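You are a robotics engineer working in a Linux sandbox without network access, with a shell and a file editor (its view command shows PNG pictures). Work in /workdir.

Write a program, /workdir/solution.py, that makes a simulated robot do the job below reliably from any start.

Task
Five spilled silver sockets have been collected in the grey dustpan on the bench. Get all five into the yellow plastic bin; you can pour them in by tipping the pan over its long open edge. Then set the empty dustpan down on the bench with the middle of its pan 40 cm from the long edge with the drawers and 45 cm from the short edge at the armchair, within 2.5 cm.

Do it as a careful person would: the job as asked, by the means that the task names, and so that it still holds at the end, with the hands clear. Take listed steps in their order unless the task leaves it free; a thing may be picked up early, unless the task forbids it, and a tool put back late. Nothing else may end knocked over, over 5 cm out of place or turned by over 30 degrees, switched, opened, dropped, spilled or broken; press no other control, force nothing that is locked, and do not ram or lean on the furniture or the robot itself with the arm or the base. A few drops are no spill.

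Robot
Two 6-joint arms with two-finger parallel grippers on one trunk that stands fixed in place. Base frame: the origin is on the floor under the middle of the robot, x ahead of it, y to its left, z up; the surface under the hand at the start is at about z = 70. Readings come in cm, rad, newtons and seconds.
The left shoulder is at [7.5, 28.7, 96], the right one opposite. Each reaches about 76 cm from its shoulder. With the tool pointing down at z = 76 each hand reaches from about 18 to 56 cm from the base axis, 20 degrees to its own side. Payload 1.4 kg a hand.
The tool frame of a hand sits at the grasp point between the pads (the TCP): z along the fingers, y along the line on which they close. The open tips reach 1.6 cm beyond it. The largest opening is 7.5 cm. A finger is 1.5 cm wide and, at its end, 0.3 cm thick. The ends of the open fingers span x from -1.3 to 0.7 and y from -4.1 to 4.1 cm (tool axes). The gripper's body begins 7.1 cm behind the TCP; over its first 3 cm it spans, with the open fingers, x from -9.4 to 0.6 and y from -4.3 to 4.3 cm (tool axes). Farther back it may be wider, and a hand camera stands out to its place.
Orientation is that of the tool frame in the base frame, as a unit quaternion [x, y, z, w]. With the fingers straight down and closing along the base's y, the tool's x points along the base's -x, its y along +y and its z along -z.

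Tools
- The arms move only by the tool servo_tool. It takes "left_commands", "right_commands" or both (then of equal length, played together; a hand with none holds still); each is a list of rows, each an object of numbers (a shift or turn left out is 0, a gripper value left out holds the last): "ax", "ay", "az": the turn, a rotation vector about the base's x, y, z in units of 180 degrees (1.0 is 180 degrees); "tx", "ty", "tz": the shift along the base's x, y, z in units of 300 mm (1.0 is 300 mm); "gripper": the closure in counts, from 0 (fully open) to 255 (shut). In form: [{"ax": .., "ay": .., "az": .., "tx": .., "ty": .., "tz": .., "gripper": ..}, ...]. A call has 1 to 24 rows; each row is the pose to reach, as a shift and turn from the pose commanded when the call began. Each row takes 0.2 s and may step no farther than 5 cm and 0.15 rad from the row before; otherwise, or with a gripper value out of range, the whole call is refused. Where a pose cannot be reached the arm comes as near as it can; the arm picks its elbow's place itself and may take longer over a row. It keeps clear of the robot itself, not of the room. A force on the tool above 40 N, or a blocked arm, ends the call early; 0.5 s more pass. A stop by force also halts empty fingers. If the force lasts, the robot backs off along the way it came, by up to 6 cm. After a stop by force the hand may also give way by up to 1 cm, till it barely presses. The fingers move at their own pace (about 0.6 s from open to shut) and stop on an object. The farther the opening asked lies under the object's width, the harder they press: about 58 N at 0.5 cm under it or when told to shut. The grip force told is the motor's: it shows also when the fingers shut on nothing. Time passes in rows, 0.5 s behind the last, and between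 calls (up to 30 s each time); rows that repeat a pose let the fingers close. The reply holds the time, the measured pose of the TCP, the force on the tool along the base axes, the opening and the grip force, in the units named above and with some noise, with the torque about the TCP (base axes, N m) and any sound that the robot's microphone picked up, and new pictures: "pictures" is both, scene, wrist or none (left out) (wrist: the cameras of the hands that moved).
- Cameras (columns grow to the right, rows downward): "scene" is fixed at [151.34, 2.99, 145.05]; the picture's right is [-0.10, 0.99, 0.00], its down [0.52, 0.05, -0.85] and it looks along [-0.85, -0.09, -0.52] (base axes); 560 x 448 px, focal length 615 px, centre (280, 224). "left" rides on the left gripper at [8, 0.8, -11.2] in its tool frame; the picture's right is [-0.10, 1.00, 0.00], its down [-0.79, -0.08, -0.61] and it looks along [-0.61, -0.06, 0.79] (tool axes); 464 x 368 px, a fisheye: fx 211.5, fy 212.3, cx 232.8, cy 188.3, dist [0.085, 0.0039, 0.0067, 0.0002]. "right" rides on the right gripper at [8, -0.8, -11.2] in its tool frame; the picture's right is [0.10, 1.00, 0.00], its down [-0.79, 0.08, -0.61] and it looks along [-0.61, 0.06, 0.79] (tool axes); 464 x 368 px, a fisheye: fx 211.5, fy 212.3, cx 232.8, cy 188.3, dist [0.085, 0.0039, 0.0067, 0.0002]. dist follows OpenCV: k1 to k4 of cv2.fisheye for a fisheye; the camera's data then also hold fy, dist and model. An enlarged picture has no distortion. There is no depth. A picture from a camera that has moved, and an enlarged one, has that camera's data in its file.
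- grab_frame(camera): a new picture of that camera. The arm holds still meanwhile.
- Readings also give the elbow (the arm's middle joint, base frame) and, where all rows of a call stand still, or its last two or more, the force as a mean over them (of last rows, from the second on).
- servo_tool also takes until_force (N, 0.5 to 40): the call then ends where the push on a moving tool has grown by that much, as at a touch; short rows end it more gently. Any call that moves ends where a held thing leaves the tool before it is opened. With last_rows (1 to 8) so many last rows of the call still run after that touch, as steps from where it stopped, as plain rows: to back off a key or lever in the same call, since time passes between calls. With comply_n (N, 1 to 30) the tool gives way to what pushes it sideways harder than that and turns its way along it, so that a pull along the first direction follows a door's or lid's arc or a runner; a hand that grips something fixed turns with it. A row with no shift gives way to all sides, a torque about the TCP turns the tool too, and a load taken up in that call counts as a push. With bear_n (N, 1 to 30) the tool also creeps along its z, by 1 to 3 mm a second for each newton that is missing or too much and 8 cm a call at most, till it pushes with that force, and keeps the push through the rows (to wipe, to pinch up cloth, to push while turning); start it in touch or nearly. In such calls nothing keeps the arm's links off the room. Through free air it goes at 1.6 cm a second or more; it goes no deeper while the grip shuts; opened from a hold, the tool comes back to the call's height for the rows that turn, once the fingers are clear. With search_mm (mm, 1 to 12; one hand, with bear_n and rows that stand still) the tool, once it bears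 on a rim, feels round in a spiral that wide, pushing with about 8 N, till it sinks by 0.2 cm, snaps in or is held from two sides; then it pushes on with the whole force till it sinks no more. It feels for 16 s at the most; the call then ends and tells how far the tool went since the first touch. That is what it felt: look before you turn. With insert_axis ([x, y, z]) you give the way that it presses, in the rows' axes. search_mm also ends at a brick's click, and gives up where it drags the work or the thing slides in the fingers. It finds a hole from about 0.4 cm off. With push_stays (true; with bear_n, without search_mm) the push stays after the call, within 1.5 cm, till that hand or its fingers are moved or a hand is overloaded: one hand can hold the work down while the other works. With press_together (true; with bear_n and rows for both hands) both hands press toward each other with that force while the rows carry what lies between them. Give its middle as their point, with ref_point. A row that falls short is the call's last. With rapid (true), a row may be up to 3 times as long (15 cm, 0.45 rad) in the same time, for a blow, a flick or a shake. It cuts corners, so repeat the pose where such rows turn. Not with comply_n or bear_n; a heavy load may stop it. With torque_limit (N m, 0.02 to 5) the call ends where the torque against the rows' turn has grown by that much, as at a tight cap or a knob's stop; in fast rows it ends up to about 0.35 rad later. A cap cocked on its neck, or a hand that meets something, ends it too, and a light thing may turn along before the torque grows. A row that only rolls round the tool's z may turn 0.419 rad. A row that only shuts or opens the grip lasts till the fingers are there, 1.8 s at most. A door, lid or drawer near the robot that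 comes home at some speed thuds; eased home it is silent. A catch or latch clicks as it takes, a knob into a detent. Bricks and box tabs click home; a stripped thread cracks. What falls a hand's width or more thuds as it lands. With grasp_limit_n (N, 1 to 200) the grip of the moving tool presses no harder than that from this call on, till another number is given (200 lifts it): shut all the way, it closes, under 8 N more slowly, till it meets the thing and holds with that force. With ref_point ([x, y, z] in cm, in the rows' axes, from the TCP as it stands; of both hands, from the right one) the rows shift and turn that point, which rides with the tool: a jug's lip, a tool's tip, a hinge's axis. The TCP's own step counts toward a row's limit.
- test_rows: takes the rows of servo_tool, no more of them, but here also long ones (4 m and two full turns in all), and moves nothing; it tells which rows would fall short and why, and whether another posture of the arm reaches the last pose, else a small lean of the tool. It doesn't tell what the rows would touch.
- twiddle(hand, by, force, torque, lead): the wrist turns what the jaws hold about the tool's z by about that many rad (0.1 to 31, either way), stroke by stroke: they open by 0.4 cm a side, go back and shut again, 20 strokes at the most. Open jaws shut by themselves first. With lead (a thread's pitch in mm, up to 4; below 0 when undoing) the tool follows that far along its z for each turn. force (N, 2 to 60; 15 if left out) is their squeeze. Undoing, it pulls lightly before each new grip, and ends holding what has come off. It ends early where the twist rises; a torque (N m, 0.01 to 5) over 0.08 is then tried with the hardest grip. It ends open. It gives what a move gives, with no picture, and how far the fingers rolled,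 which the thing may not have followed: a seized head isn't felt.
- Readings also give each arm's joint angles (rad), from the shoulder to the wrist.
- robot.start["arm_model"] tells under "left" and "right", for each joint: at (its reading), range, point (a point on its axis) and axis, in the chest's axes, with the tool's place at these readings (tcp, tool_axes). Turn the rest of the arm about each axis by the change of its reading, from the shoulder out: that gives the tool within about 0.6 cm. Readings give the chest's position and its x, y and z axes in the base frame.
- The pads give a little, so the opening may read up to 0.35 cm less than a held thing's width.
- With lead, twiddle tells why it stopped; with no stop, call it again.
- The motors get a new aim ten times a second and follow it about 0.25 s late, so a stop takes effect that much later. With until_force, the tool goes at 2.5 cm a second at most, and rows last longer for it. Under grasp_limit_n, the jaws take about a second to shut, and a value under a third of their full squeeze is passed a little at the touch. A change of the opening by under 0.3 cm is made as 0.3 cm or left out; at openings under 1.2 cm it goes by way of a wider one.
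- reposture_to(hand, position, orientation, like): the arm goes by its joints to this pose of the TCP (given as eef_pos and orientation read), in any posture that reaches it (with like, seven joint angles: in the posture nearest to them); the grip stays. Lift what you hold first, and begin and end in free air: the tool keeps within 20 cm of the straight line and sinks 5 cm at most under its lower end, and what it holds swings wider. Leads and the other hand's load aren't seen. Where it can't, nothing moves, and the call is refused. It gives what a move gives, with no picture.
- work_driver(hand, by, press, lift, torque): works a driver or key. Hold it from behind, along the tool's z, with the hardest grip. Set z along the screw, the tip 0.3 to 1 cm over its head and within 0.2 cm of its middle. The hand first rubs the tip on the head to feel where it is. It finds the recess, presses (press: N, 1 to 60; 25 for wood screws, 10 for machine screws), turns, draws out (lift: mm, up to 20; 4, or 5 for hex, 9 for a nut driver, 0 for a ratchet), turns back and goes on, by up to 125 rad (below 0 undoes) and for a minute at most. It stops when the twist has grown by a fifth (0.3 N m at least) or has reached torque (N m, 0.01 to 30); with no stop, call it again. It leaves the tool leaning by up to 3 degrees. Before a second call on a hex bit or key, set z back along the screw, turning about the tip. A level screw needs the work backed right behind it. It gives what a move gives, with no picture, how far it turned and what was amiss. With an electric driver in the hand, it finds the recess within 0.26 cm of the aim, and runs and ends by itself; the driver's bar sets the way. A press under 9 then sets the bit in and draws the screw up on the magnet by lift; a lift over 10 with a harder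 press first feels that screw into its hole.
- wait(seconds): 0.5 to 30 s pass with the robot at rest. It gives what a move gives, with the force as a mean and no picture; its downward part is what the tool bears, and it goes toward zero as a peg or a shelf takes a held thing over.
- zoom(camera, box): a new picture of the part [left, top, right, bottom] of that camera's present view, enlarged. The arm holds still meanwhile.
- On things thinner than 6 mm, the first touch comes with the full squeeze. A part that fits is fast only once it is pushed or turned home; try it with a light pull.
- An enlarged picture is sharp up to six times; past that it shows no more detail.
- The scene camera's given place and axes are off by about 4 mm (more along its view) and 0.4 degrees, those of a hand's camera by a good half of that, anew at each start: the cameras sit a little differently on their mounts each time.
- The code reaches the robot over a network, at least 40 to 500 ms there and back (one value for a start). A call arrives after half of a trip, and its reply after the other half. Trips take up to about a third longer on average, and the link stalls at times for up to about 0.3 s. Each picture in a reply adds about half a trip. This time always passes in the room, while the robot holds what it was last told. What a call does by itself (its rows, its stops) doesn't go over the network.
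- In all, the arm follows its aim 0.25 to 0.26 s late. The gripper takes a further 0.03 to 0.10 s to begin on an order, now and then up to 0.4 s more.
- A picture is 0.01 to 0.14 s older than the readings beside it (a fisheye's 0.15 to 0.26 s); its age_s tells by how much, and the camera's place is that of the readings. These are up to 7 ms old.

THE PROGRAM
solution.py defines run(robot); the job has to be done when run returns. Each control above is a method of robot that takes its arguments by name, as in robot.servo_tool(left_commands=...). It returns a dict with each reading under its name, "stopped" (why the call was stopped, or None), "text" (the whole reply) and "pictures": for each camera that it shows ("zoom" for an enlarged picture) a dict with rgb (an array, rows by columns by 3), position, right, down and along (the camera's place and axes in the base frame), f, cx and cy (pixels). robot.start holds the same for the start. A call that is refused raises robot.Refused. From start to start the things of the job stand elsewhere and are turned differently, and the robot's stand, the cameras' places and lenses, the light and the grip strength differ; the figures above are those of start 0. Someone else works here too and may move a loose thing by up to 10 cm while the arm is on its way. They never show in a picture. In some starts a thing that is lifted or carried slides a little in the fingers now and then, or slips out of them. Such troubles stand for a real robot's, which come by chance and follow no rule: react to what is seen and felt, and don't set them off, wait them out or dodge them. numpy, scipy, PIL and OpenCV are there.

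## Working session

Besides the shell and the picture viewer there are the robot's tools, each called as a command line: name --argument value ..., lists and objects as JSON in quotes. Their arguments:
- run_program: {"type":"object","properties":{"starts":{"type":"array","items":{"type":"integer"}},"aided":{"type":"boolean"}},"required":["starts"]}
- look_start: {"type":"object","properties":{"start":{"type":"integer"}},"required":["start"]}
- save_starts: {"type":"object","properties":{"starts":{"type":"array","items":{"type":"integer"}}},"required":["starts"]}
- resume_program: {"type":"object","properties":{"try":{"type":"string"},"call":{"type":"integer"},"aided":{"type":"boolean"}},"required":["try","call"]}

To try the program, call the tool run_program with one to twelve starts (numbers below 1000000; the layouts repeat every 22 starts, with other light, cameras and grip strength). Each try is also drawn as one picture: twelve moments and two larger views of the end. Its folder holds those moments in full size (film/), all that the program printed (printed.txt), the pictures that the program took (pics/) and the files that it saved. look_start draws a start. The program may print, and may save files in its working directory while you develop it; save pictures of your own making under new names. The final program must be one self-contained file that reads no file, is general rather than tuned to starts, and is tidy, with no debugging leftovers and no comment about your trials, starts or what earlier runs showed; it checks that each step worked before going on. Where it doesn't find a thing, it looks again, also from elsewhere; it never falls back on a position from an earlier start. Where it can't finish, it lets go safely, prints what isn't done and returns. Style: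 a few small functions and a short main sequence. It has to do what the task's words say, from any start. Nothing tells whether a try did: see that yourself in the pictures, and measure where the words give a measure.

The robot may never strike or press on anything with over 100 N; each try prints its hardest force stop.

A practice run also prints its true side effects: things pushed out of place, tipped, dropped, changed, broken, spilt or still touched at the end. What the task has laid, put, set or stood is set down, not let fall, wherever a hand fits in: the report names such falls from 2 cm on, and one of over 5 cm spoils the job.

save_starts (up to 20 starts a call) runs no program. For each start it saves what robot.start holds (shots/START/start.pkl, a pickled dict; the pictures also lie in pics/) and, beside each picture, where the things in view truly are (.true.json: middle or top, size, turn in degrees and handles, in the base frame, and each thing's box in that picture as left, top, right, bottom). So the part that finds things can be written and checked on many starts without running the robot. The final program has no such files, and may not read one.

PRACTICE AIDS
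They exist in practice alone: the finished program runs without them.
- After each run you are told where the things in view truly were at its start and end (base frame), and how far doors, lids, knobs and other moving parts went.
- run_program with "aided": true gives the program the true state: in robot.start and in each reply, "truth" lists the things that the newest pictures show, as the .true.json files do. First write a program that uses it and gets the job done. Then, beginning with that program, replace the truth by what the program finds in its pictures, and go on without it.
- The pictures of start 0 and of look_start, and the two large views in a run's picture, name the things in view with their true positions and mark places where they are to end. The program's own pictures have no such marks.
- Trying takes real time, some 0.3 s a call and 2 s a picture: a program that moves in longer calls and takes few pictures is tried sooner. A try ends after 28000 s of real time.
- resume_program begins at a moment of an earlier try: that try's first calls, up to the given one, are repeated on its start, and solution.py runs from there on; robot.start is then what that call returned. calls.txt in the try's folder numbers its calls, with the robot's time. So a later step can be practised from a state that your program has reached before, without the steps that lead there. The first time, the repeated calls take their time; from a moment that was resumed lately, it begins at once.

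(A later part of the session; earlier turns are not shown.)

View /workdir/pics/m0.png

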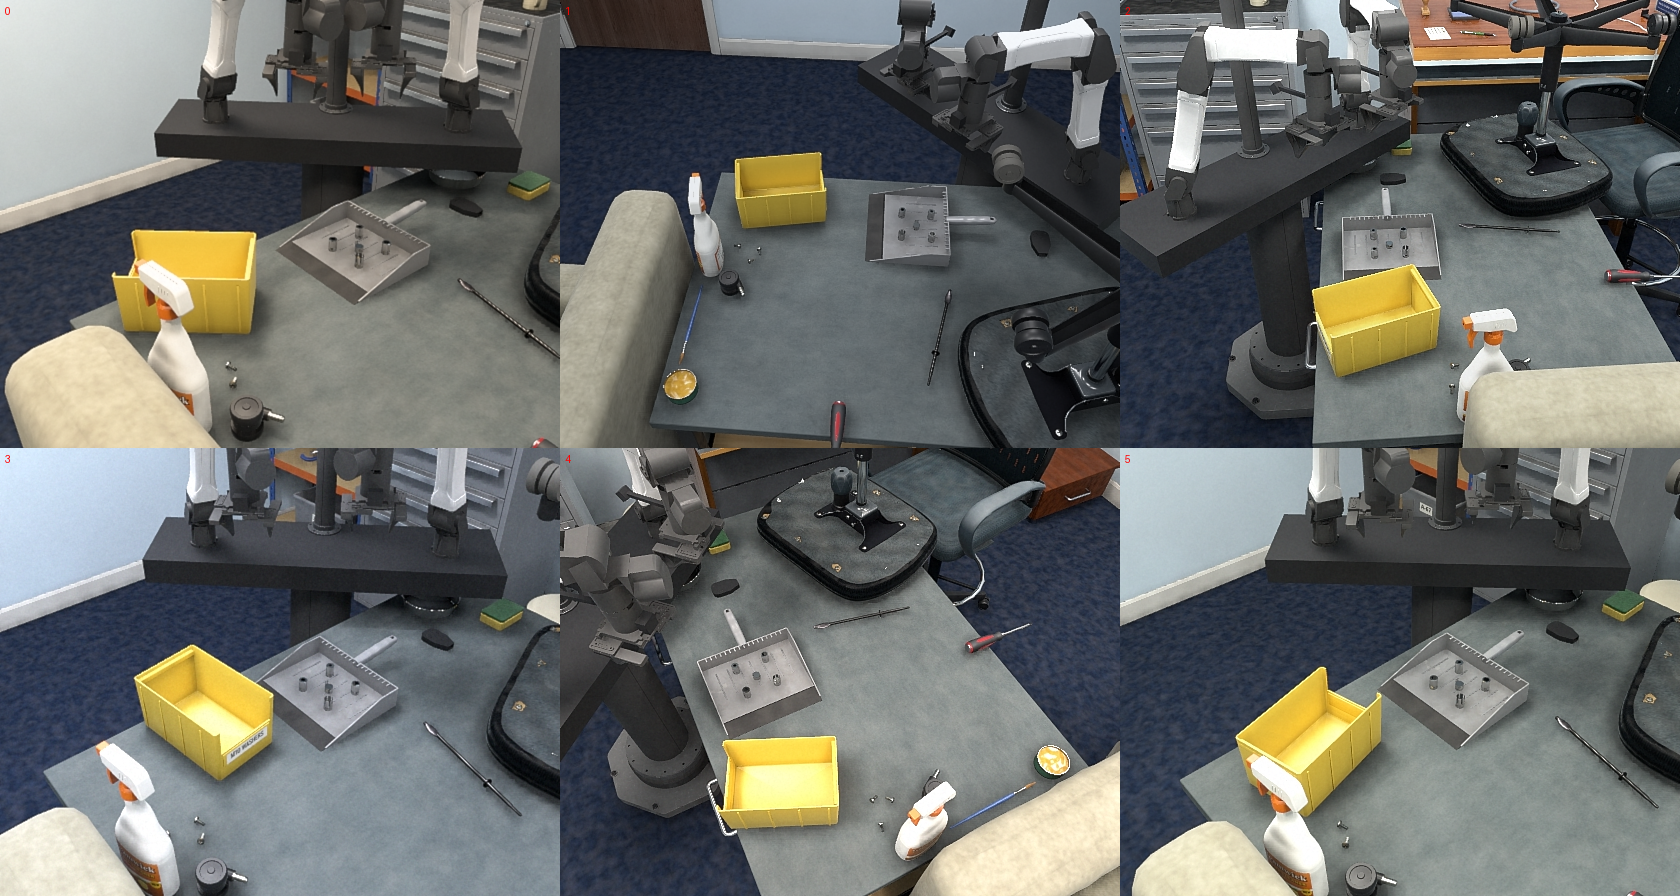

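View /workdir/pics/m1.png

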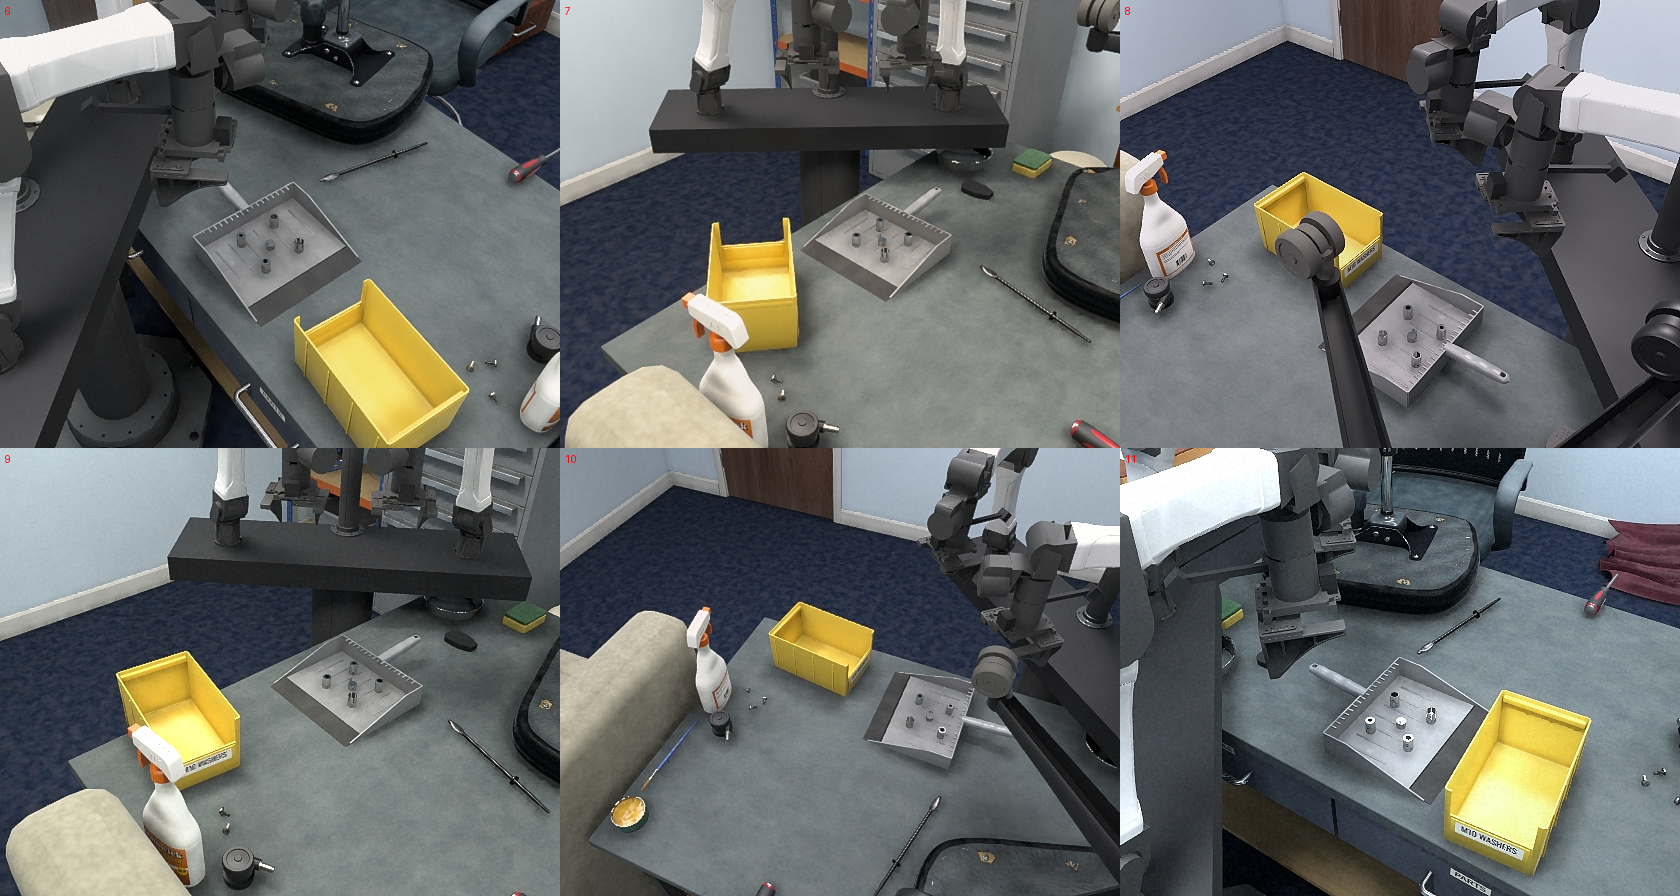

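View /workdir/pics/m2.png

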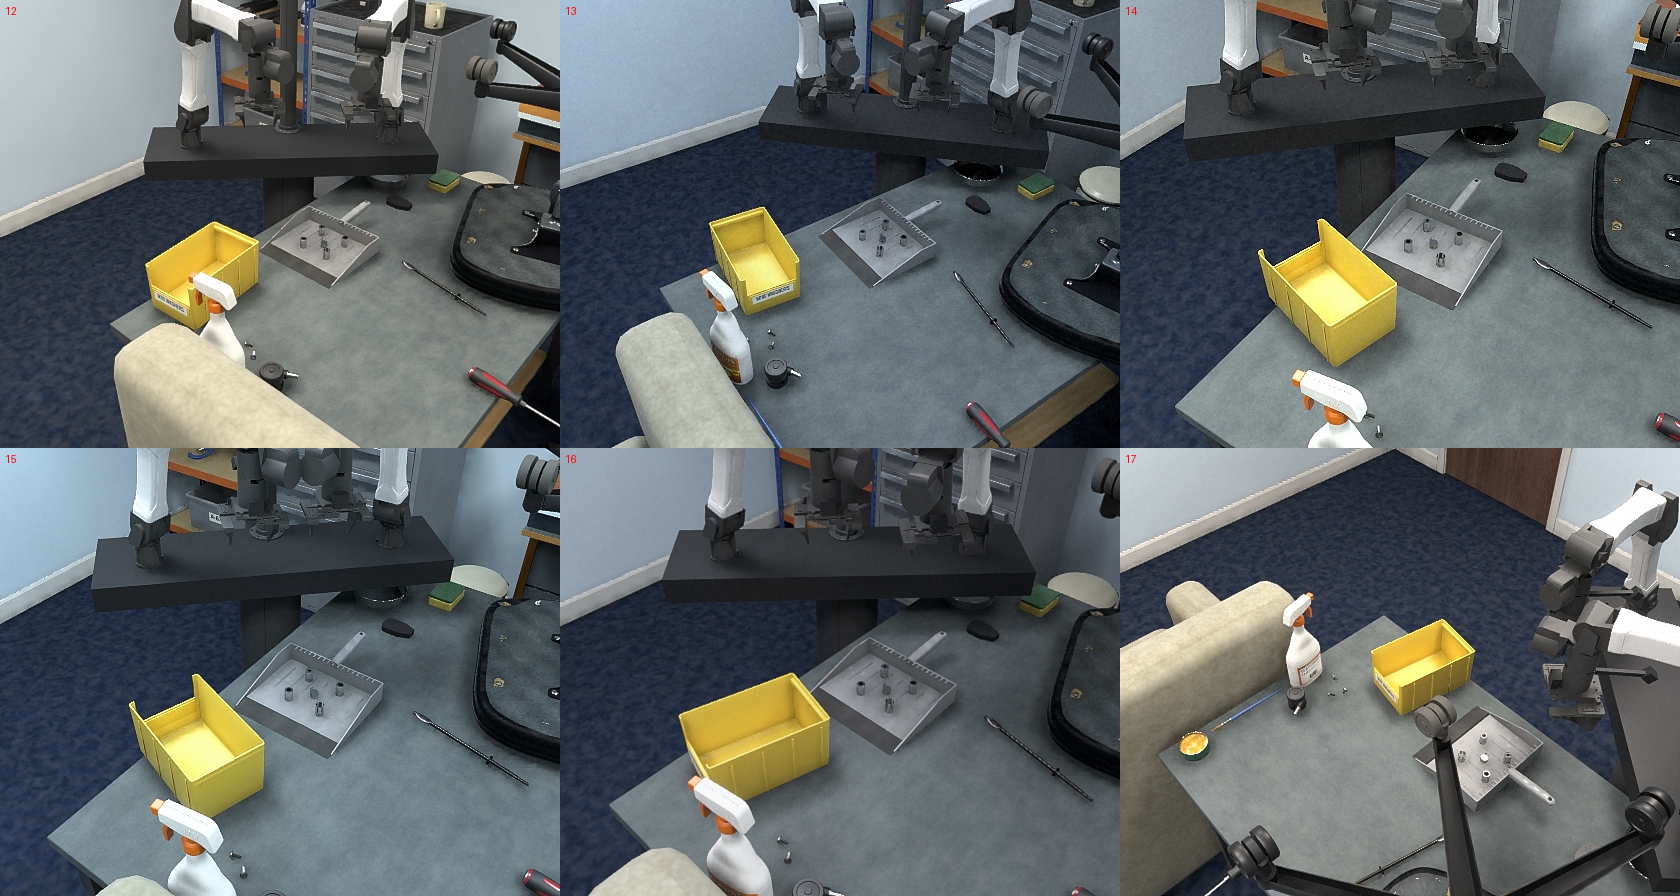

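View /workdir/pics/m3.png

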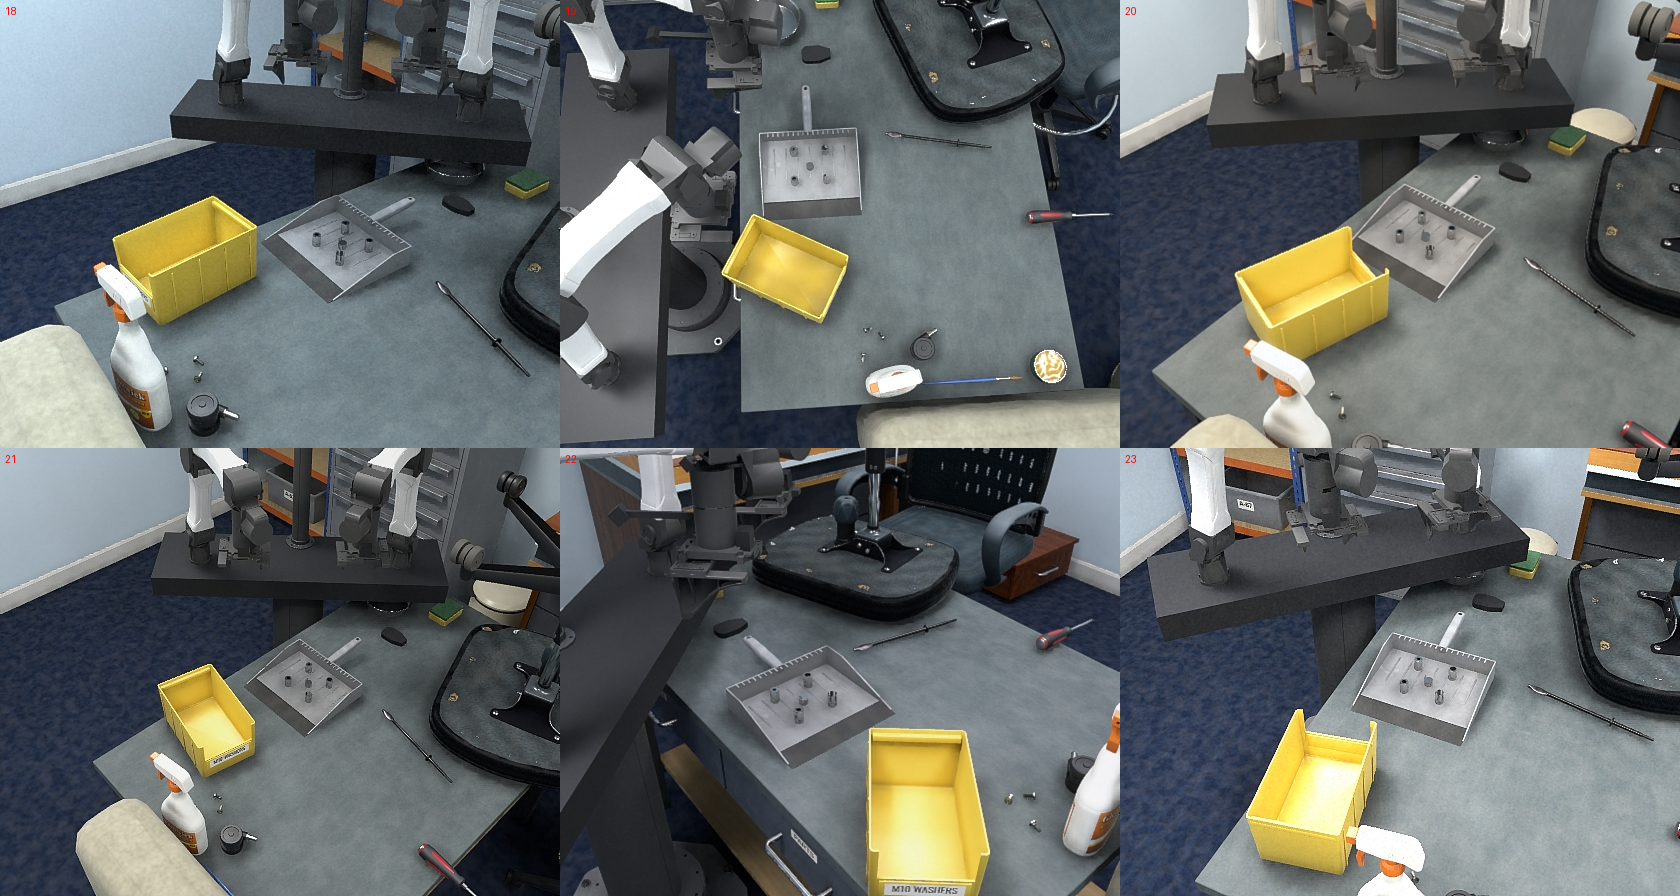

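```bash
cd /workdir; cat > common.py <<'E'
import pickle, json, glob, numpy as np
def load(s):
    d=pickle.load(open(f'shots/{s}/start.pkl','rb'))
    T={}
    for c in ['left','right','scene']:
        for t in json.load(open(f'shots/{s}/pics/000_{c}.true.json'))['things']: T[t['name']]=t
    return d,T
E
python3 -c "
from common import *
names=set()
for s in range(40):
    d,T=load(s); names|=set(T)
    p=T['dustpan']; b=T['parts bin']; t=T.get('repair bench top'); k=T.get('19 mm socket',{'centre':[0,0,0]})
    y=np.radians(p['yaw']); R=np.array([[np.cos(y),np.sin(y)],[-np.sin(y),np.cos(y)]])
    print(s,'pan',p['centre'],p['yaw'],p['size'],'h',p['handles'][0],'| bin',b['centre'],b['yaw'],b['size'],'rel',(R@(np.array(b['centre'][:2])-p['centre'][:2])).round(1),'| top',t and (t['top'],t['yaw'],(R@(np.array(t['top'][:2])-p['centre'][:2])).round(1)))
print(names)
for s in range(40):
    d,T=load(s)
    print(s,d['left_eef_pos'],d['right_eef_pos'],d['chest position'],d['pictures']['scene']['position'],d['pictures']['scene']['f'],d['pictures']['left']['f'],d['pictures']['left']['dist'],d['arm_model']['left']['point'][0])
"
```

```text
0 pan [36.9, 9.8, 73.2] -45.0 [34.3, 24.5, 6.4] h [28.5, 18.1, 74.9] | bin [61.7, -24.2, 76.2] 4.0 [15.0, 23.5, 12.5] rel [41.6 -6.5] | top ([79.2, 11.3, 70.0], -45.0, array([28.8, 31. ]))
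1 pan [36.9, 9.8, 73.2] -45.0 [34.3, 24.5, 6.4] h [28.5, 18.1, 74.9] | bin [62.0, -23.2, 76.2] -124.0 [15.0, 23.5, 12.5] rel [41.1 -5.6] | top ([79.2, 11.3, 70.0], -45.0, array([28.8, 31. ]))
2 pan [36.9, 9.7, 73.2] -45.0 [34.3, 24.5, 6.4] h [28.5, 18.1, 74.9] | bin [59.0, -19.2, 76.2] -28.0 [15.0, 23.5, 12.5] rel [36.1 -4.8] | top ([79.2, 11.3, 70.0], -45.0, array([28.8, 31. ]))
3 pan [40.5, 6.2, 73.2] -45.0 [34.3, 24.5, 6.4] h [32.1, 14.6, 74.9] | bin [58.1, -20.4, 76.2] 142.0 [15.0, 23.5, 12.5] rel [31.3 -6.4] | top ([82.7, 7.8, 70.0], -45.0, array([28.7, 31. ]))
4 pan [40.5, 6.2, 73.2] -45.0 [34.3, 24.5, 6.4] h [32.1, 14.6, 74.9] | bin [61.2, -22.6, 76.2] -69.0 [15.0, 23.5, 12.5] rel [35.  -5.7] | top ([82.7, 7.8, 70.0], -45.0, array([28.7, 31. ]))
5 pan [40.5, 6.2, 73.2] -45.0 [34.3, 24.5, 6.4] h [32.1, 14.6, 74.9] | bin [65.3, -24.4, 76.2] -122.0 [15.0, 23.5, 12.5] rel [39.2 -4.1] | top ([82.7, 7.8, 70.0], -45.0, array([28.7, 31. ]))
6 pan [36.9, 9.7, 73.2] -45.0 [34.3, 24.5, 6.4] h [28.5, 18.1, 74.9] | bin [59.8, -20.8, 76.2] -140.0 [15.0, 23.5, 12.5] rel [37.8 -5.4] | top ([79.2, 11.3, 70.0], -45.0, array([28.8, 31. ]))
7 pan [40.5, 13.3, 73.2] -45.0 [34.3, 24.5, 6.4] h [32.1, 21.7, 74.9] | bin [61.9, -15.4, 76.2] -85.0 [15.0, 23.5, 12.5] rel [35.4 -5.2] | top ([82.7, 14.8, 70.0], -45.0, array([28.8, 30.9]))
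8 pan [40.5, 6.2, 73.2] -45.0 [34.3, 24.5, 6.4] h [32.1, 14.6, 74.9] | bin [59.3, -23.4, 76.2] -136.0 [15.0, 23.5, 12.5] rel [34.2 -7.6] | top ([82.7, 7.8, 70.0], -45.0, array([28.7, 31. ]))
9 pan [40.5, 6.2, 73.2] -45.0 [34.3, 24.5, 6.4] h [32.1, 14.6, 74.9] | bin [63.9, -29.3, 76.2] 127.0 [15.0, 23.5, 12.5] rel [41.6 -8.6] | top ([82.7, 7.8, 70.0], -45.0, array([28.7, 31. ]))
10 pan [40.5, 6.2, 73.2] -45.0 [34.3, 24.5, 6.4] h [32.1, 14.6, 74.9] | bin [61.5, -24.4, 76.2] -142.0 [15.0, 23.5, 12.5] rel [36.5 -6.8] | top ([82.7, 7.8, 70.0], -45.0, array([28.7, 31. ]))
11 pan [44.0, 9.7, 73.2] -45.0 [34.3, 24.5, 6.4] h [35.6, 18.1, 74.9] | bin [60.6, -13.4, 76.2] -40.0 [15.0, 23.5, 12.5] rel [28.1 -4.6] | top ([86.3, 11.3, 70.0], -45.0, array([28.8, 31. ]))
12 pan [36.9, 9.8, 73.2] -45.0 [34.3, 24.5, 6.4] h [28.5, 18.1, 74.9] | bin [57.9, -24.1, 76.2] 49.0 [15.0, 23.5, 12.5] rel [38.8 -9.1] | top ([79.2, 11.3, 70.0], -45.0, array([28.8, 31. ]))
13 pan [44.0, 2.7, 73.2] -45.0 [34.3, 24.5, 6.4] h [35.6, 11.1, 74.9] | bin [66.1, -30.0, 76.2] 128.0 [15.0, 23.5, 12.5] rel [38.7 -7.5] | top ([86.3, 4.3, 70.0], -45.0, array([28.8, 31. ]))
14 pan [44.0, 9.8, 73.2] -45.0 [34.3, 24.5, 6.4] h [35.6, 18.2, 74.9] | bin [59.7, -17.2, 76.2] -62.0 [15.0, 23.5, 12.5] rel [30.2 -8. ] | top ([86.3, 11.3, 70.0], -45.0, array([28.8, 31. ]))
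15 pan [40.5, 6.2, 73.2] -45.0 [34.3, 24.5, 6.4] h [32.1, 14.6, 74.9] | bin [59.5, -22.3, 76.2] -63.0 [15.0, 23.5, 12.5] rel [33.6 -6.7] | top ([82.7, 7.8, 70.0], -45.0, array([28.7, 31. ]))
16 pan [36.9, 9.8, 73.2] -45.0 [34.3, 24.5, 6.4] h [28.5, 18.1, 74.9] | bin [58.4, -19.2, 76.2] 29.0 [15.0, 23.5, 12.5] rel [35.7 -5.3] | top ([79.2, 11.3, 70.0], -45.0, array([28.8, 31. ]))
17 pan [44.0, 9.7, 73.2] -45.0 [34.3, 24.5, 6.4] h [35.6, 18.1, 74.9] | bin [62.5, -18.8, 76.2] 125.0 [15.0, 23.5, 12.5] rel [33.2 -7.1] | top ([86.3, 11.3, 70.0], -45.0, array([28.8, 31. ]))
18 pan [40.5, 6.2, 73.2] -45.0 [34.3, 24.5, 6.4] h [32.1, 14.6, 74.9] | bin [59.7, -25.4, 76.2] 51.0 [15.0, 23.5, 12.5] rel [35.9 -8.8] | top ([82.7, 7.8, 70.0], -45.0, array([28.7, 31. ]))
19 pan [48.0, 20.8, 73.2] -90.0 [34.3, 24.5, 6.4] h [48.0, 32.6, 74.9] | bin [42.0, -10.6, 76.2] 62.0 [15.0, 23.5, 12.5] rel [31.4 -6. ] | top ([79.0, -8.0, 70.0], -90.0, array([28.8, 31. ]))
20 pan [40.5, 6.2, 73.2] -45.0 [34.3, 24.5, 6.4] h [32.1, 14.6, 74.9] | bin [62.4, -20.2, 76.2] -153.0 [15.0, 23.5, 12.5] rel [34.2 -3.2] | top ([82.7, 7.8, 70.0], -45.0, array([28.7, 31. ]))
21 pan [40.5, 6.2, 73.2] -45.0 [34.3, 24.5, 6.4] h [32.1, 14.6, 74.9] | bin [61.7, -21.9, 76.2] 124.0 [15.0, 23.5, 12.5] rel [34.9 -4.9] | top ([82.7, 7.8, 70.0], -45.0, array([28.7, 31. ]))
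22 pan [36.9, 9.7, 73.2] -45.0 [34.3, 24.5, 6.4] h [28.5, 18.1, 74.9] | bin [61.7, -24.2, 76.2] 4.0 [15.0, 23.5, 12.5] rel [41.5 -6.4] | top ([79.2, 11.3, 70.0], -45.0, array([28.8, 31. ]))
23 pan [36.9, 9.7, 73.2] -45.0 [34.3, 24.5, 6.4] h [28.5, 18.1, 74.9] | bin [62.0, -23.3, 76.2] -124.0 [15.0, 23.5, 12.5] rel [41.1 -5.6] | top ([79.2, 11.3, 70.0], -45.0, array([28.8, 31. ]))
24 pan [36.9, 9.8, 73.2] -45.0 [34.3, 24.5, 6.4] h [28.5, 18.1, 74.9] | bin [59.1, -19.1, 76.2] -27.0 [15.0, 23.5, 12.5] rel [36.1 -4.7] | top ([79.2, 11.3, 70.0], -45.0, array([28.8, 31. ]))
25 pan [40.5, 6.2, 73.2] -45.0 [34.3, 24.5, 6.4] h [32.1, 14.6, 74.9] | bin [58.1, -20.4, 76.2] 142.0 [15.0, 23.5, 12.5] rel [31.3 -6.4] | top ([82.7, 7.8, 70.0], -45.0, array([28.7, 31. ]))
26 pan [40.5, 6.2, 73.2] -45.0 [34.3, 24.5, 6.4] h [32.1, 14.6, 74.9] | bin [61.2, -22.6, 76.2] -69.0 [15.0, 23.5, 12.5] rel [35.  -5.7] | top ([82.7, 7.8, 70.0], -45.0, array([28.7, 31. ]))
27 pan [40.5, 6.2, 73.2] -45.0 [34.3, 24.5, 6.4] h [32.1, 14.6, 74.9] | bin [65.3, -24.4, 76.2] -122.0 [15.0, 23.5, 12.5] rel [39.2 -4.1] | top ([82.7, 7.8, 70.0], -45.0, array([28.7, 31. ]))
28 pan [36.9, 9.8, 73.2] -45.0 [34.3, 24.5, 6.4] h [28.5, 18.1, 74.9] | bin [59.8, -20.8, 76.2] -140.0 [15.0, 23.5, 12.5] rel [37.8 -5.4] | top ([79.2, 11.3, 70.0], -45.0, array([28.8, 31. ]))
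29 pan [40.5, 13.3, 73.2] -45.0 [34.3, 24.5, 6.4] h [32.1, 21.7, 74.9] | bin [61.9, -15.4, 76.2] -85.0 [15.0, 23.5, 12.5] rel [35.4 -5.2] | top ([82.7, 14.8, 70.0], -45.0, array([28.8, 30.9]))
30 pan [40.5, 6.2, 73.2] -45.0 [34.3, 24.5, 6.4] h [32.1, 14.6, 74.9] | bin [59.3, -23.4, 76.2] -136.0 [15.0, 23.5, 12.5] rel [34.2 -7.6] | top ([82.7, 7.8, 70.0], -45.0, array([28.7, 31. ]))
31 pan [40.5, 6.2, 73.2] -45.0 [34.3, 24.5, 6.4] h [32.1, 14.6, 74.9] | bin [63.9, -29.3, 76.2] 127.0 [15.0, 23.5, 12.5] rel [41.6 -8.6] | top ([82.7, 7.8, 70.0], -45.0, array([28.7, 31. ]))
32 pan [40.5, 6.2, 73.2] -45.0 [34.3, 24.5, 6.4] h [32.1, 14.6, 74.9] | bin [61.5, -24.4, 76.2] -142.0 [15.0, 23.5, 12.5] rel [36.5 -6.8] | top ([82.7, 7.8, 70.0], -45.0, array([28.7, 31. ]))
33 pan [44.0, 9.8, 73.2] -45.0 [34.3, 24.5, 6.4] h [35.6, 18.2, 74.9] | bin [60.6, -13.3, 76.2] -40.0 [15.0, 23.5, 12.5] rel [28.1 -4.6] | top ([86.3, 11.3, 70.0], -45.0, array([28.8, 31. ]))
34 pan [36.9, 9.8, 73.2] -45.0 [34.3, 24.5, 6.4] h [28.5, 18.1, 74.9] | bin [57.9, -24.1, 76.2] 49.0 [15.0, 23.5, 12.5] rel [38.8 -9.1] | top ([79.2, 11.3, 70.0], -45.0, array([28.8, 31. ]))
35 pan [44.0, 2.7, 73.2] -45.0 [34.3, 24.5, 6.4] h [35.6, 11.1, 74.9] | bin [66.1, -30.0, 76.2] 128.0 [15.0, 23.5, 12.5] rel [38.7 -7.5] | top ([86.3, 4.3, 70.0], -45.0, array([28.8, 31. ]))
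36 pan [44.0, 9.7, 73.2] -45.0 [34.3, 24.5, 6.4] h [35.6, 18.1, 74.9] | bin [59.7, -17.3, 76.2] -62.0 [15.0, 23.5, 12.5] rel [30.2 -8. ] | top ([86.3, 11.3, 70.0], -45.0, array([28.8, 31. ]))
37 pan [40.5, 6.2, 73.2] -45.0 [34.3, 24.5, 6.4] h [32.1, 14.6, 74.9] | bin [59.5, -22.3, 76.2] -63.0 [15.0, 23.5, 12.5] rel [33.6 -6.7] | top ([82.7, 7.8, 70.0], -45.0, array([28.7, 31. ]))
38 pan [36.9, 9.7, 73.2] -45.0 [34.3, 24.5, 6.4] h [28.5, 18.1, 74.9] | bin [58.4, -19.2, 76.2] 29.0 [15.0, 23.5, 12.5] rel [35.6 -5.2] | top ([79.2, 11.3, 70.0], -45.0, array([28.8, 31. ]))
39 pan [44.0, 9.8, 73.2] -45.0 [34.3, 24.5, 6.4] h [35.6, 18.2, 74.9] | bin [62.5, -18.8, 76.2] 125.0 [15.0, 23.5, 12.5] rel [33.3 -7.1] | top ([86.3, 11.3, 70.0], -45.0, array([28.8, 31. ]))
{'19 mm socket', 'height lever rod', '17 mm socket', 'worn castor', '8 mm socket', 'parts bin', 'lever paddle', 'third castor wheel', 'castor', 'steel parts dish', 'tool drawer', 'repair bench top', 'worn castor wheel', 'dustpan', '10 mm socket', '13 mm socket'}
0 [25.12, 10.84, 101.51] [26.42, -7.26, 101.65] [0.0, 0.0, 96.0] [151.34   2.99 145.05] 615.4 211.5 [0.085  0.0039 0.0067 0.0002] [6.0, 30.0, -4.09]
1 [30.56, 13.58, 101.66] [25.85, -8.36, 101.66] [-0.02, -0.01, 96.01] [124.55  74.5  195.67] 604.9 211.5 [0.085  0.0039 0.0067 0.0002] [6.0, 30.0, -4.09]
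2 [30.48, 13.68, 101.65] [26.64, -5.77, 101.68] [-0.01, 0.01, 96.01] [125.33 -88.4  172.1 ] 615.4 211.5 [0.085  0.0039 0.0067 0.0002] [6.0, 30.0, -4.09]
3 [25.31, 10.02, 101.65] [30.27, -14.09, 101.66] [-0.0, -0.0, 95.99] [145.86   3.4  158.11] 615.4 211.5 [0.085  0.0039 0.0067 0.0002] [6.0, 30.0, -4.09]
4 [25.68, 9.57, 101.7] [29.5, -15.16, 101.56] [-0.0, 0.01, 96.01] [ 85.46 -55.63 176.05] 496.2 211.5 [0.085  0.0039 0.0067 0.0002] [6.0, 30.0, -4.09]
5 [25.6, 9.66, 101.62] [30.53, -13.25, 101.63] [-0.0, 0.03, 96.0] [143.42  -3.73 160.43] 615.4 211.5 [0.085  0.0039 0.0067 0.0002] [6.0, 30.0, -4.09]
6 [28.51, 17.49, 101.62] [26.47, -6.39, 101.77] [0.01, -0.01, 96.0] [ 51.12 -69.19 163.88] 615.4 211.5 [0.085  0.0039 0.0067 0.0002] [6.0, 30.0, -4.09]
7 [29.38, 15.95, 101.6] [26.82, -4.48, 101.65] [-0.03, 0.0, 96.0] [150.21  -2.38 151.31] 615.4 211.5 [0.085  0.0039 0.0067 0.0002] [6.0, 30.0, -4.09]
8 [25.13, 10.39, 101.61] [29.88, -14.79, 101.63] [-0.0, -0.01, 96.02] [ 54.67  76.46 165.08] 615.4 211.5 [0.085  0.0039 0.0067 0.0002] [6.0, 30.0, -4.09]
9 [25.38, 10.3, 101.63] [25.24, -10.16, 101.66] [0.01, -0.0, 96.01] [148.73   0.25 154.57] 615.4 211.5 [0.085  0.0039 0.0067 0.0002] [6.0, 30.0, -4.09]
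10 [30.4, 14.03, 101.62] [30.39, -13.4, 101.59] [-0.0, 0.01, 96.0] [ 91.96  64.82 171.4 ] 494.9 211.5 [0.085  0.0039 0.0067 0.0002] [6.0, 30.0, -4.09]
11 [30.41, 13.82, 101.69] [26.58, -5.81, 101.65] [0.02, -0.01, 96.0] [ 29.2  -69.58 151.41] 615.4 211.5 [0.085  0.0039 0.0067 0.0002] [6.0, 30.0, -4.09]
12 [28.61, 17.14, 101.63] [25.4, -10.11, 101.56] [-0.01, -0.0, 95.99] [177.71 -12.36 167.33] 615.4 211.5 [0.085  0.0039 0.0067 0.0002] [6.0, 30.0, -4.09]
13 [25.59, 9.72, 101.6] [29.08, -15.81, 101.61] [0.0, 0.01, 96.0] [173.49  12.22 183.02] 615.4 211.5 [0.085  0.0039 0.0067 0.0002] [6.0, 30.0, -4.09]
14 [29.97, 14.83, 101.63] [26.28, -7.8, 101.63] [0.0, 0.01, 96.01] [140.16 -21.46 163.71] 615.4 211.5 [0.085  0.0039 0.0067 0.0002] [6.0, 30.0, -4.09]
15 [25.46, 9.54, 101.73] [26.26, -7.91, 101.62] [0.01, 0.01, 95.98] [140.8  -19.25 160.61] 615.4 211.5 [0.085  0.0039 0.0067 0.0002] [6.0, 30.0, -4.09]
16 [30.81, 14.06, 101.77] [26.5, -6.01, 101.58] [-0.01, -0.01, 96.02] [139.23  -5.79 160.78] 615.4 211.5 [0.085  0.0039 0.0067 0.0002] [6.0, 30.0, -4.09]
17 [29.58, 15.61, 101.62] [26.5, -5.95, 101.68] [-0.0, 0.01, 95.99] [ 64.87  95.17 199.12] 615.4 211.5 [0.085  0.0039 0.0067 0.0002] [6.0, 30.0, -4.09]
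18 [28.88, 16.76, 101.53] [26.19, -7.97, 101.63] [-0.01, -0.0, 95.99] [150.67  10.14 151.25] 615.4 211.5 [0.085  0.0039 0.0067 0.0002] [6.0, 30.0, -4.09]
19 [31.44, 23.89, 101.64] [26.67, -5.35, 101.65] [-0.0, 0.02, 96.01] [ 52.09 -35.74 191.85] 519.0 211.5 [0.085  0.0039 0.0067 0.0002] [6.0, 30.0, -4.09]
20 [30.13, 14.58, 101.65] [30.22, -13.89, 101.65] [-0.0, -0.0, 96.0] [139.92 -14.34 162.4 ] 615.4 211.5 [0.085  0.0039 0.0067 0.0002] [6.0, 30.0, -4.09]
21 [29.42, 15.44, 101.65] [30.29, -13.7, 101.67] [-0.0, -0.0, 95.98] [160.65  -0.34 193.33] 615.4 211.5 [0.085  0.0039 0.0067 0.0002] [6.0, 30.0, -4.09]
22 [28.71, 16.7, 101.57] [26.17, -8.1, 101.64] [-0.01, -0.01, 96.0] [ 56.48 -85.02 144.21] 606.0 211.5 [0.085  0.0039 0.0067 0.0002] [6.0, 30.0, -4.09]
23 [30.13, 14.25, 101.65] [25.64, -9.54, 101.68] [-0.0, -0.0, 96.01] [126.76 -34.72 162.82] 615.4 211.5 [0.085  0.0039 0.0067 0.0002] [6.0, 30.0, -4.09]
24 [30.34, 13.63, 101.68] [26.78, -5.76, 101.63] [-0.02, -0.01, 96.01] [137.54 -41.76 145.06] 615.4 211.5 [0.085  0.0039 0.0067 0.0002] [6.0, 30.0, -4.09]
25 [29.73, 15.15, 101.68] [25.39, -10.17, 101.61] [-0.0, -0.01, 96.02] [ 50.4  -65.37 170.12] 615.4 211.5 [0.085  0.0039 0.0067 0.0002] [6.0, 30.0, -4.09]
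26 [29.1, 16.42, 101.69] [25.55, -9.81, 101.52] [0.01, -0.0, 96.01] [116.45 -46.15 168.58] 615.4 211.5 [0.085  0.0039 0.0067 0.0002] [6.0, 30.0, -4.09]
27 [25.5, 9.75, 101.64] [30.14, -15.08, 102.0] [0.01, 0.01, 96.02] [100.04 -51.16 173.65] 615.4 211.5 [0.085  0.0039 0.0067 0.0002] [6.0, 30.0, -4.09]
28 [28.72, 17.29, 101.6] [26.36, -7.58, 101.67] [0.0, -0.01, 96.02] [132.59 -46.8  147.4 ] 615.4 211.5 [0.085  0.0039 0.0067 0.0002] [6.0, 30.0, -4.09]
29 [29.38, 15.92, 101.63] [26.51, -6.04, 101.64] [-0.0, -0.0, 95.99] [ 44.01 -78.16 145.63] 592.0 211.5 [0.085  0.0039 0.0067 0.0002] [6.0, 30.0, -4.09]
30 [25.36, 10.16, 101.53] [30.16, -14.95, 101.96] [-0.01, 0.01, 96.0] [132.06 -17.69 169.88] 613.4 211.5 [0.085  0.0039 0.0067 0.0002] [6.0, 30.0, -4.09]
31 [25.15, 10.84, 101.61] [25.2, -10.5, 101.61] [0.0, 0.02, 96.0] [ 70.1  -72.53 166.07] 615.4 211.5 [0.085  0.0039 0.0067 0.0002] [6.0, 30.0, -4.09]
32 [25.79, 9.27, 101.62] [26.0, -7.92, 101.63] [0.0, 0.0, 95.99] [150.72 -47.25 190.3 ] 615.4 211.5 [0.085  0.0039 0.0067 0.0002] [6.0, 30.0, -4.09]
33 [29.23, 15.96, 101.65] [25.22, -10.66, 101.61] [-0.01, -0.01, 96.0] [146.74 -21.48 156.39] 615.4 211.5 [0.085  0.0039 0.0067 0.0002] [6.0, 30.0, -4.09]
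34 [29.72, 14.91, 101.64] [25.4, -10.14, 101.55] [-0.01, -0.0, 96.01] [103.71 -60.81 162.68] 615.4 211.5 [0.085  0.0039 0.0067 0.0002] [6.0, 30.0, -4.09]
35 [26.14, 8.08, 101.63] [28.25, -17.25, 101.63] [-0.01, 0.01, 96.0] [149.28 -18.97 155.84] 615.4 211.5 [0.085  0.0039 0.0067 0.0002] [6.0, 30.0, -4.09]
36 [28.69, 17.28, 101.6] [26.52, -6.11, 101.68] [-0.0, -0.0, 96.0] [135.96 -53.53 145.99] 615.4 211.5 [0.085  0.0039 0.0067 0.0002] [6.0, 30.0, -4.09]
37 [29.99, 14.3, 101.62] [25.35, -10.44, 101.59] [0.0, -0.02, 96.0] [ 71.49 -58.03 177.03] 467.5 211.5 [0.085  0.0039 0.0067 0.0002] [6.0, 30.0, -4.09]
38 [27.61, 18.87, 101.56] [25.15, -10.21, 101.63] [0.0, -0.02, 96.01] [139.35 -54.87 190.31] 615.4 211.5 [0.085  0.0039 0.0067 0.0002] [6.0, 30.0, -4.09]
39 [28.76, 16.74, 101.64] [26.64, -6.22, 101.64] [0.0, 0.0, 96.0] [ 40.83 -99.34 180.77] 615.4 211.5 [0.085  0.0039 0.0067 0.0002] [6.0, 30.0, -4.09]
```

```bash
cd /workdir; cat > solution.py <<'E'
import pickle, numpy as np
def run(robot):
    s=robot.start
    T={t['name']:t for t in s['truth']} if isinstance(s['truth'],list) else None
    print(s['truth'])
    p=s['pictures']['scene']
    def proj(P):
        d=np.array(P)-p['position']
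        return np.array([p['cx']+p['f']*d@p['right']/(d@p['along']),p['cy']+p['f']*d@p['down']/(d@p['along'])])
    out=[]
    for name,w in (('dustpan',90),('parts bin',80)):
        c=proj(T[name]['centre'])
        r=robot.zoom(camera='scene',box=[int(max(0,c[0]-w)),int(max(0,c[1]-w*.8)),int(min(560,c[0]+w)),int(min(448,c[1]+w*.8))])
        print(r['text']); out.append(r)
    c=proj(T['dustpan']['handles'][0]); w=45
    r=robot.zoom(camera='scene',box=[int(c[0]-w),int(c[1]-w*.8),int(c[0]+w),int(c[1]+w*.8)]); out.append(r)
    r=robot.zoom(camera='left',box=[140,50,320,210]); out.append(r)
    print({k:(v if k!='rgb' else v.shape) for k,v in r['pictures']['zoom'].items()})
    r=robot.zoom(camera='right',box=[210,70,410,230]); out.append(r)
    print(r['text'])
    pickle.dump(out,open('zooms.pkl','wb'))
E
python3 -c "
from PIL import Image, ImageDraw
import pickle
im=Image.new('RGB',(464*4,368*3))
for i,s in enumerate([1,7,11,13,19,22]):
    d=pickle.load(open(f'shots/{s}/start.pkl','rb'))
    for j,c in enumerate(['right','left']):
        a=Image.fromarray(d['pictures'][c]['rgb']); ImageDraw.Draw(a).text((5,5),str(s),fill='red')
        k=2*i+j
        im.paste(a,(464*(k%4),368*(k//4)))
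im.save(f'pics/m0.png')
"
```

```text
(no output)
```

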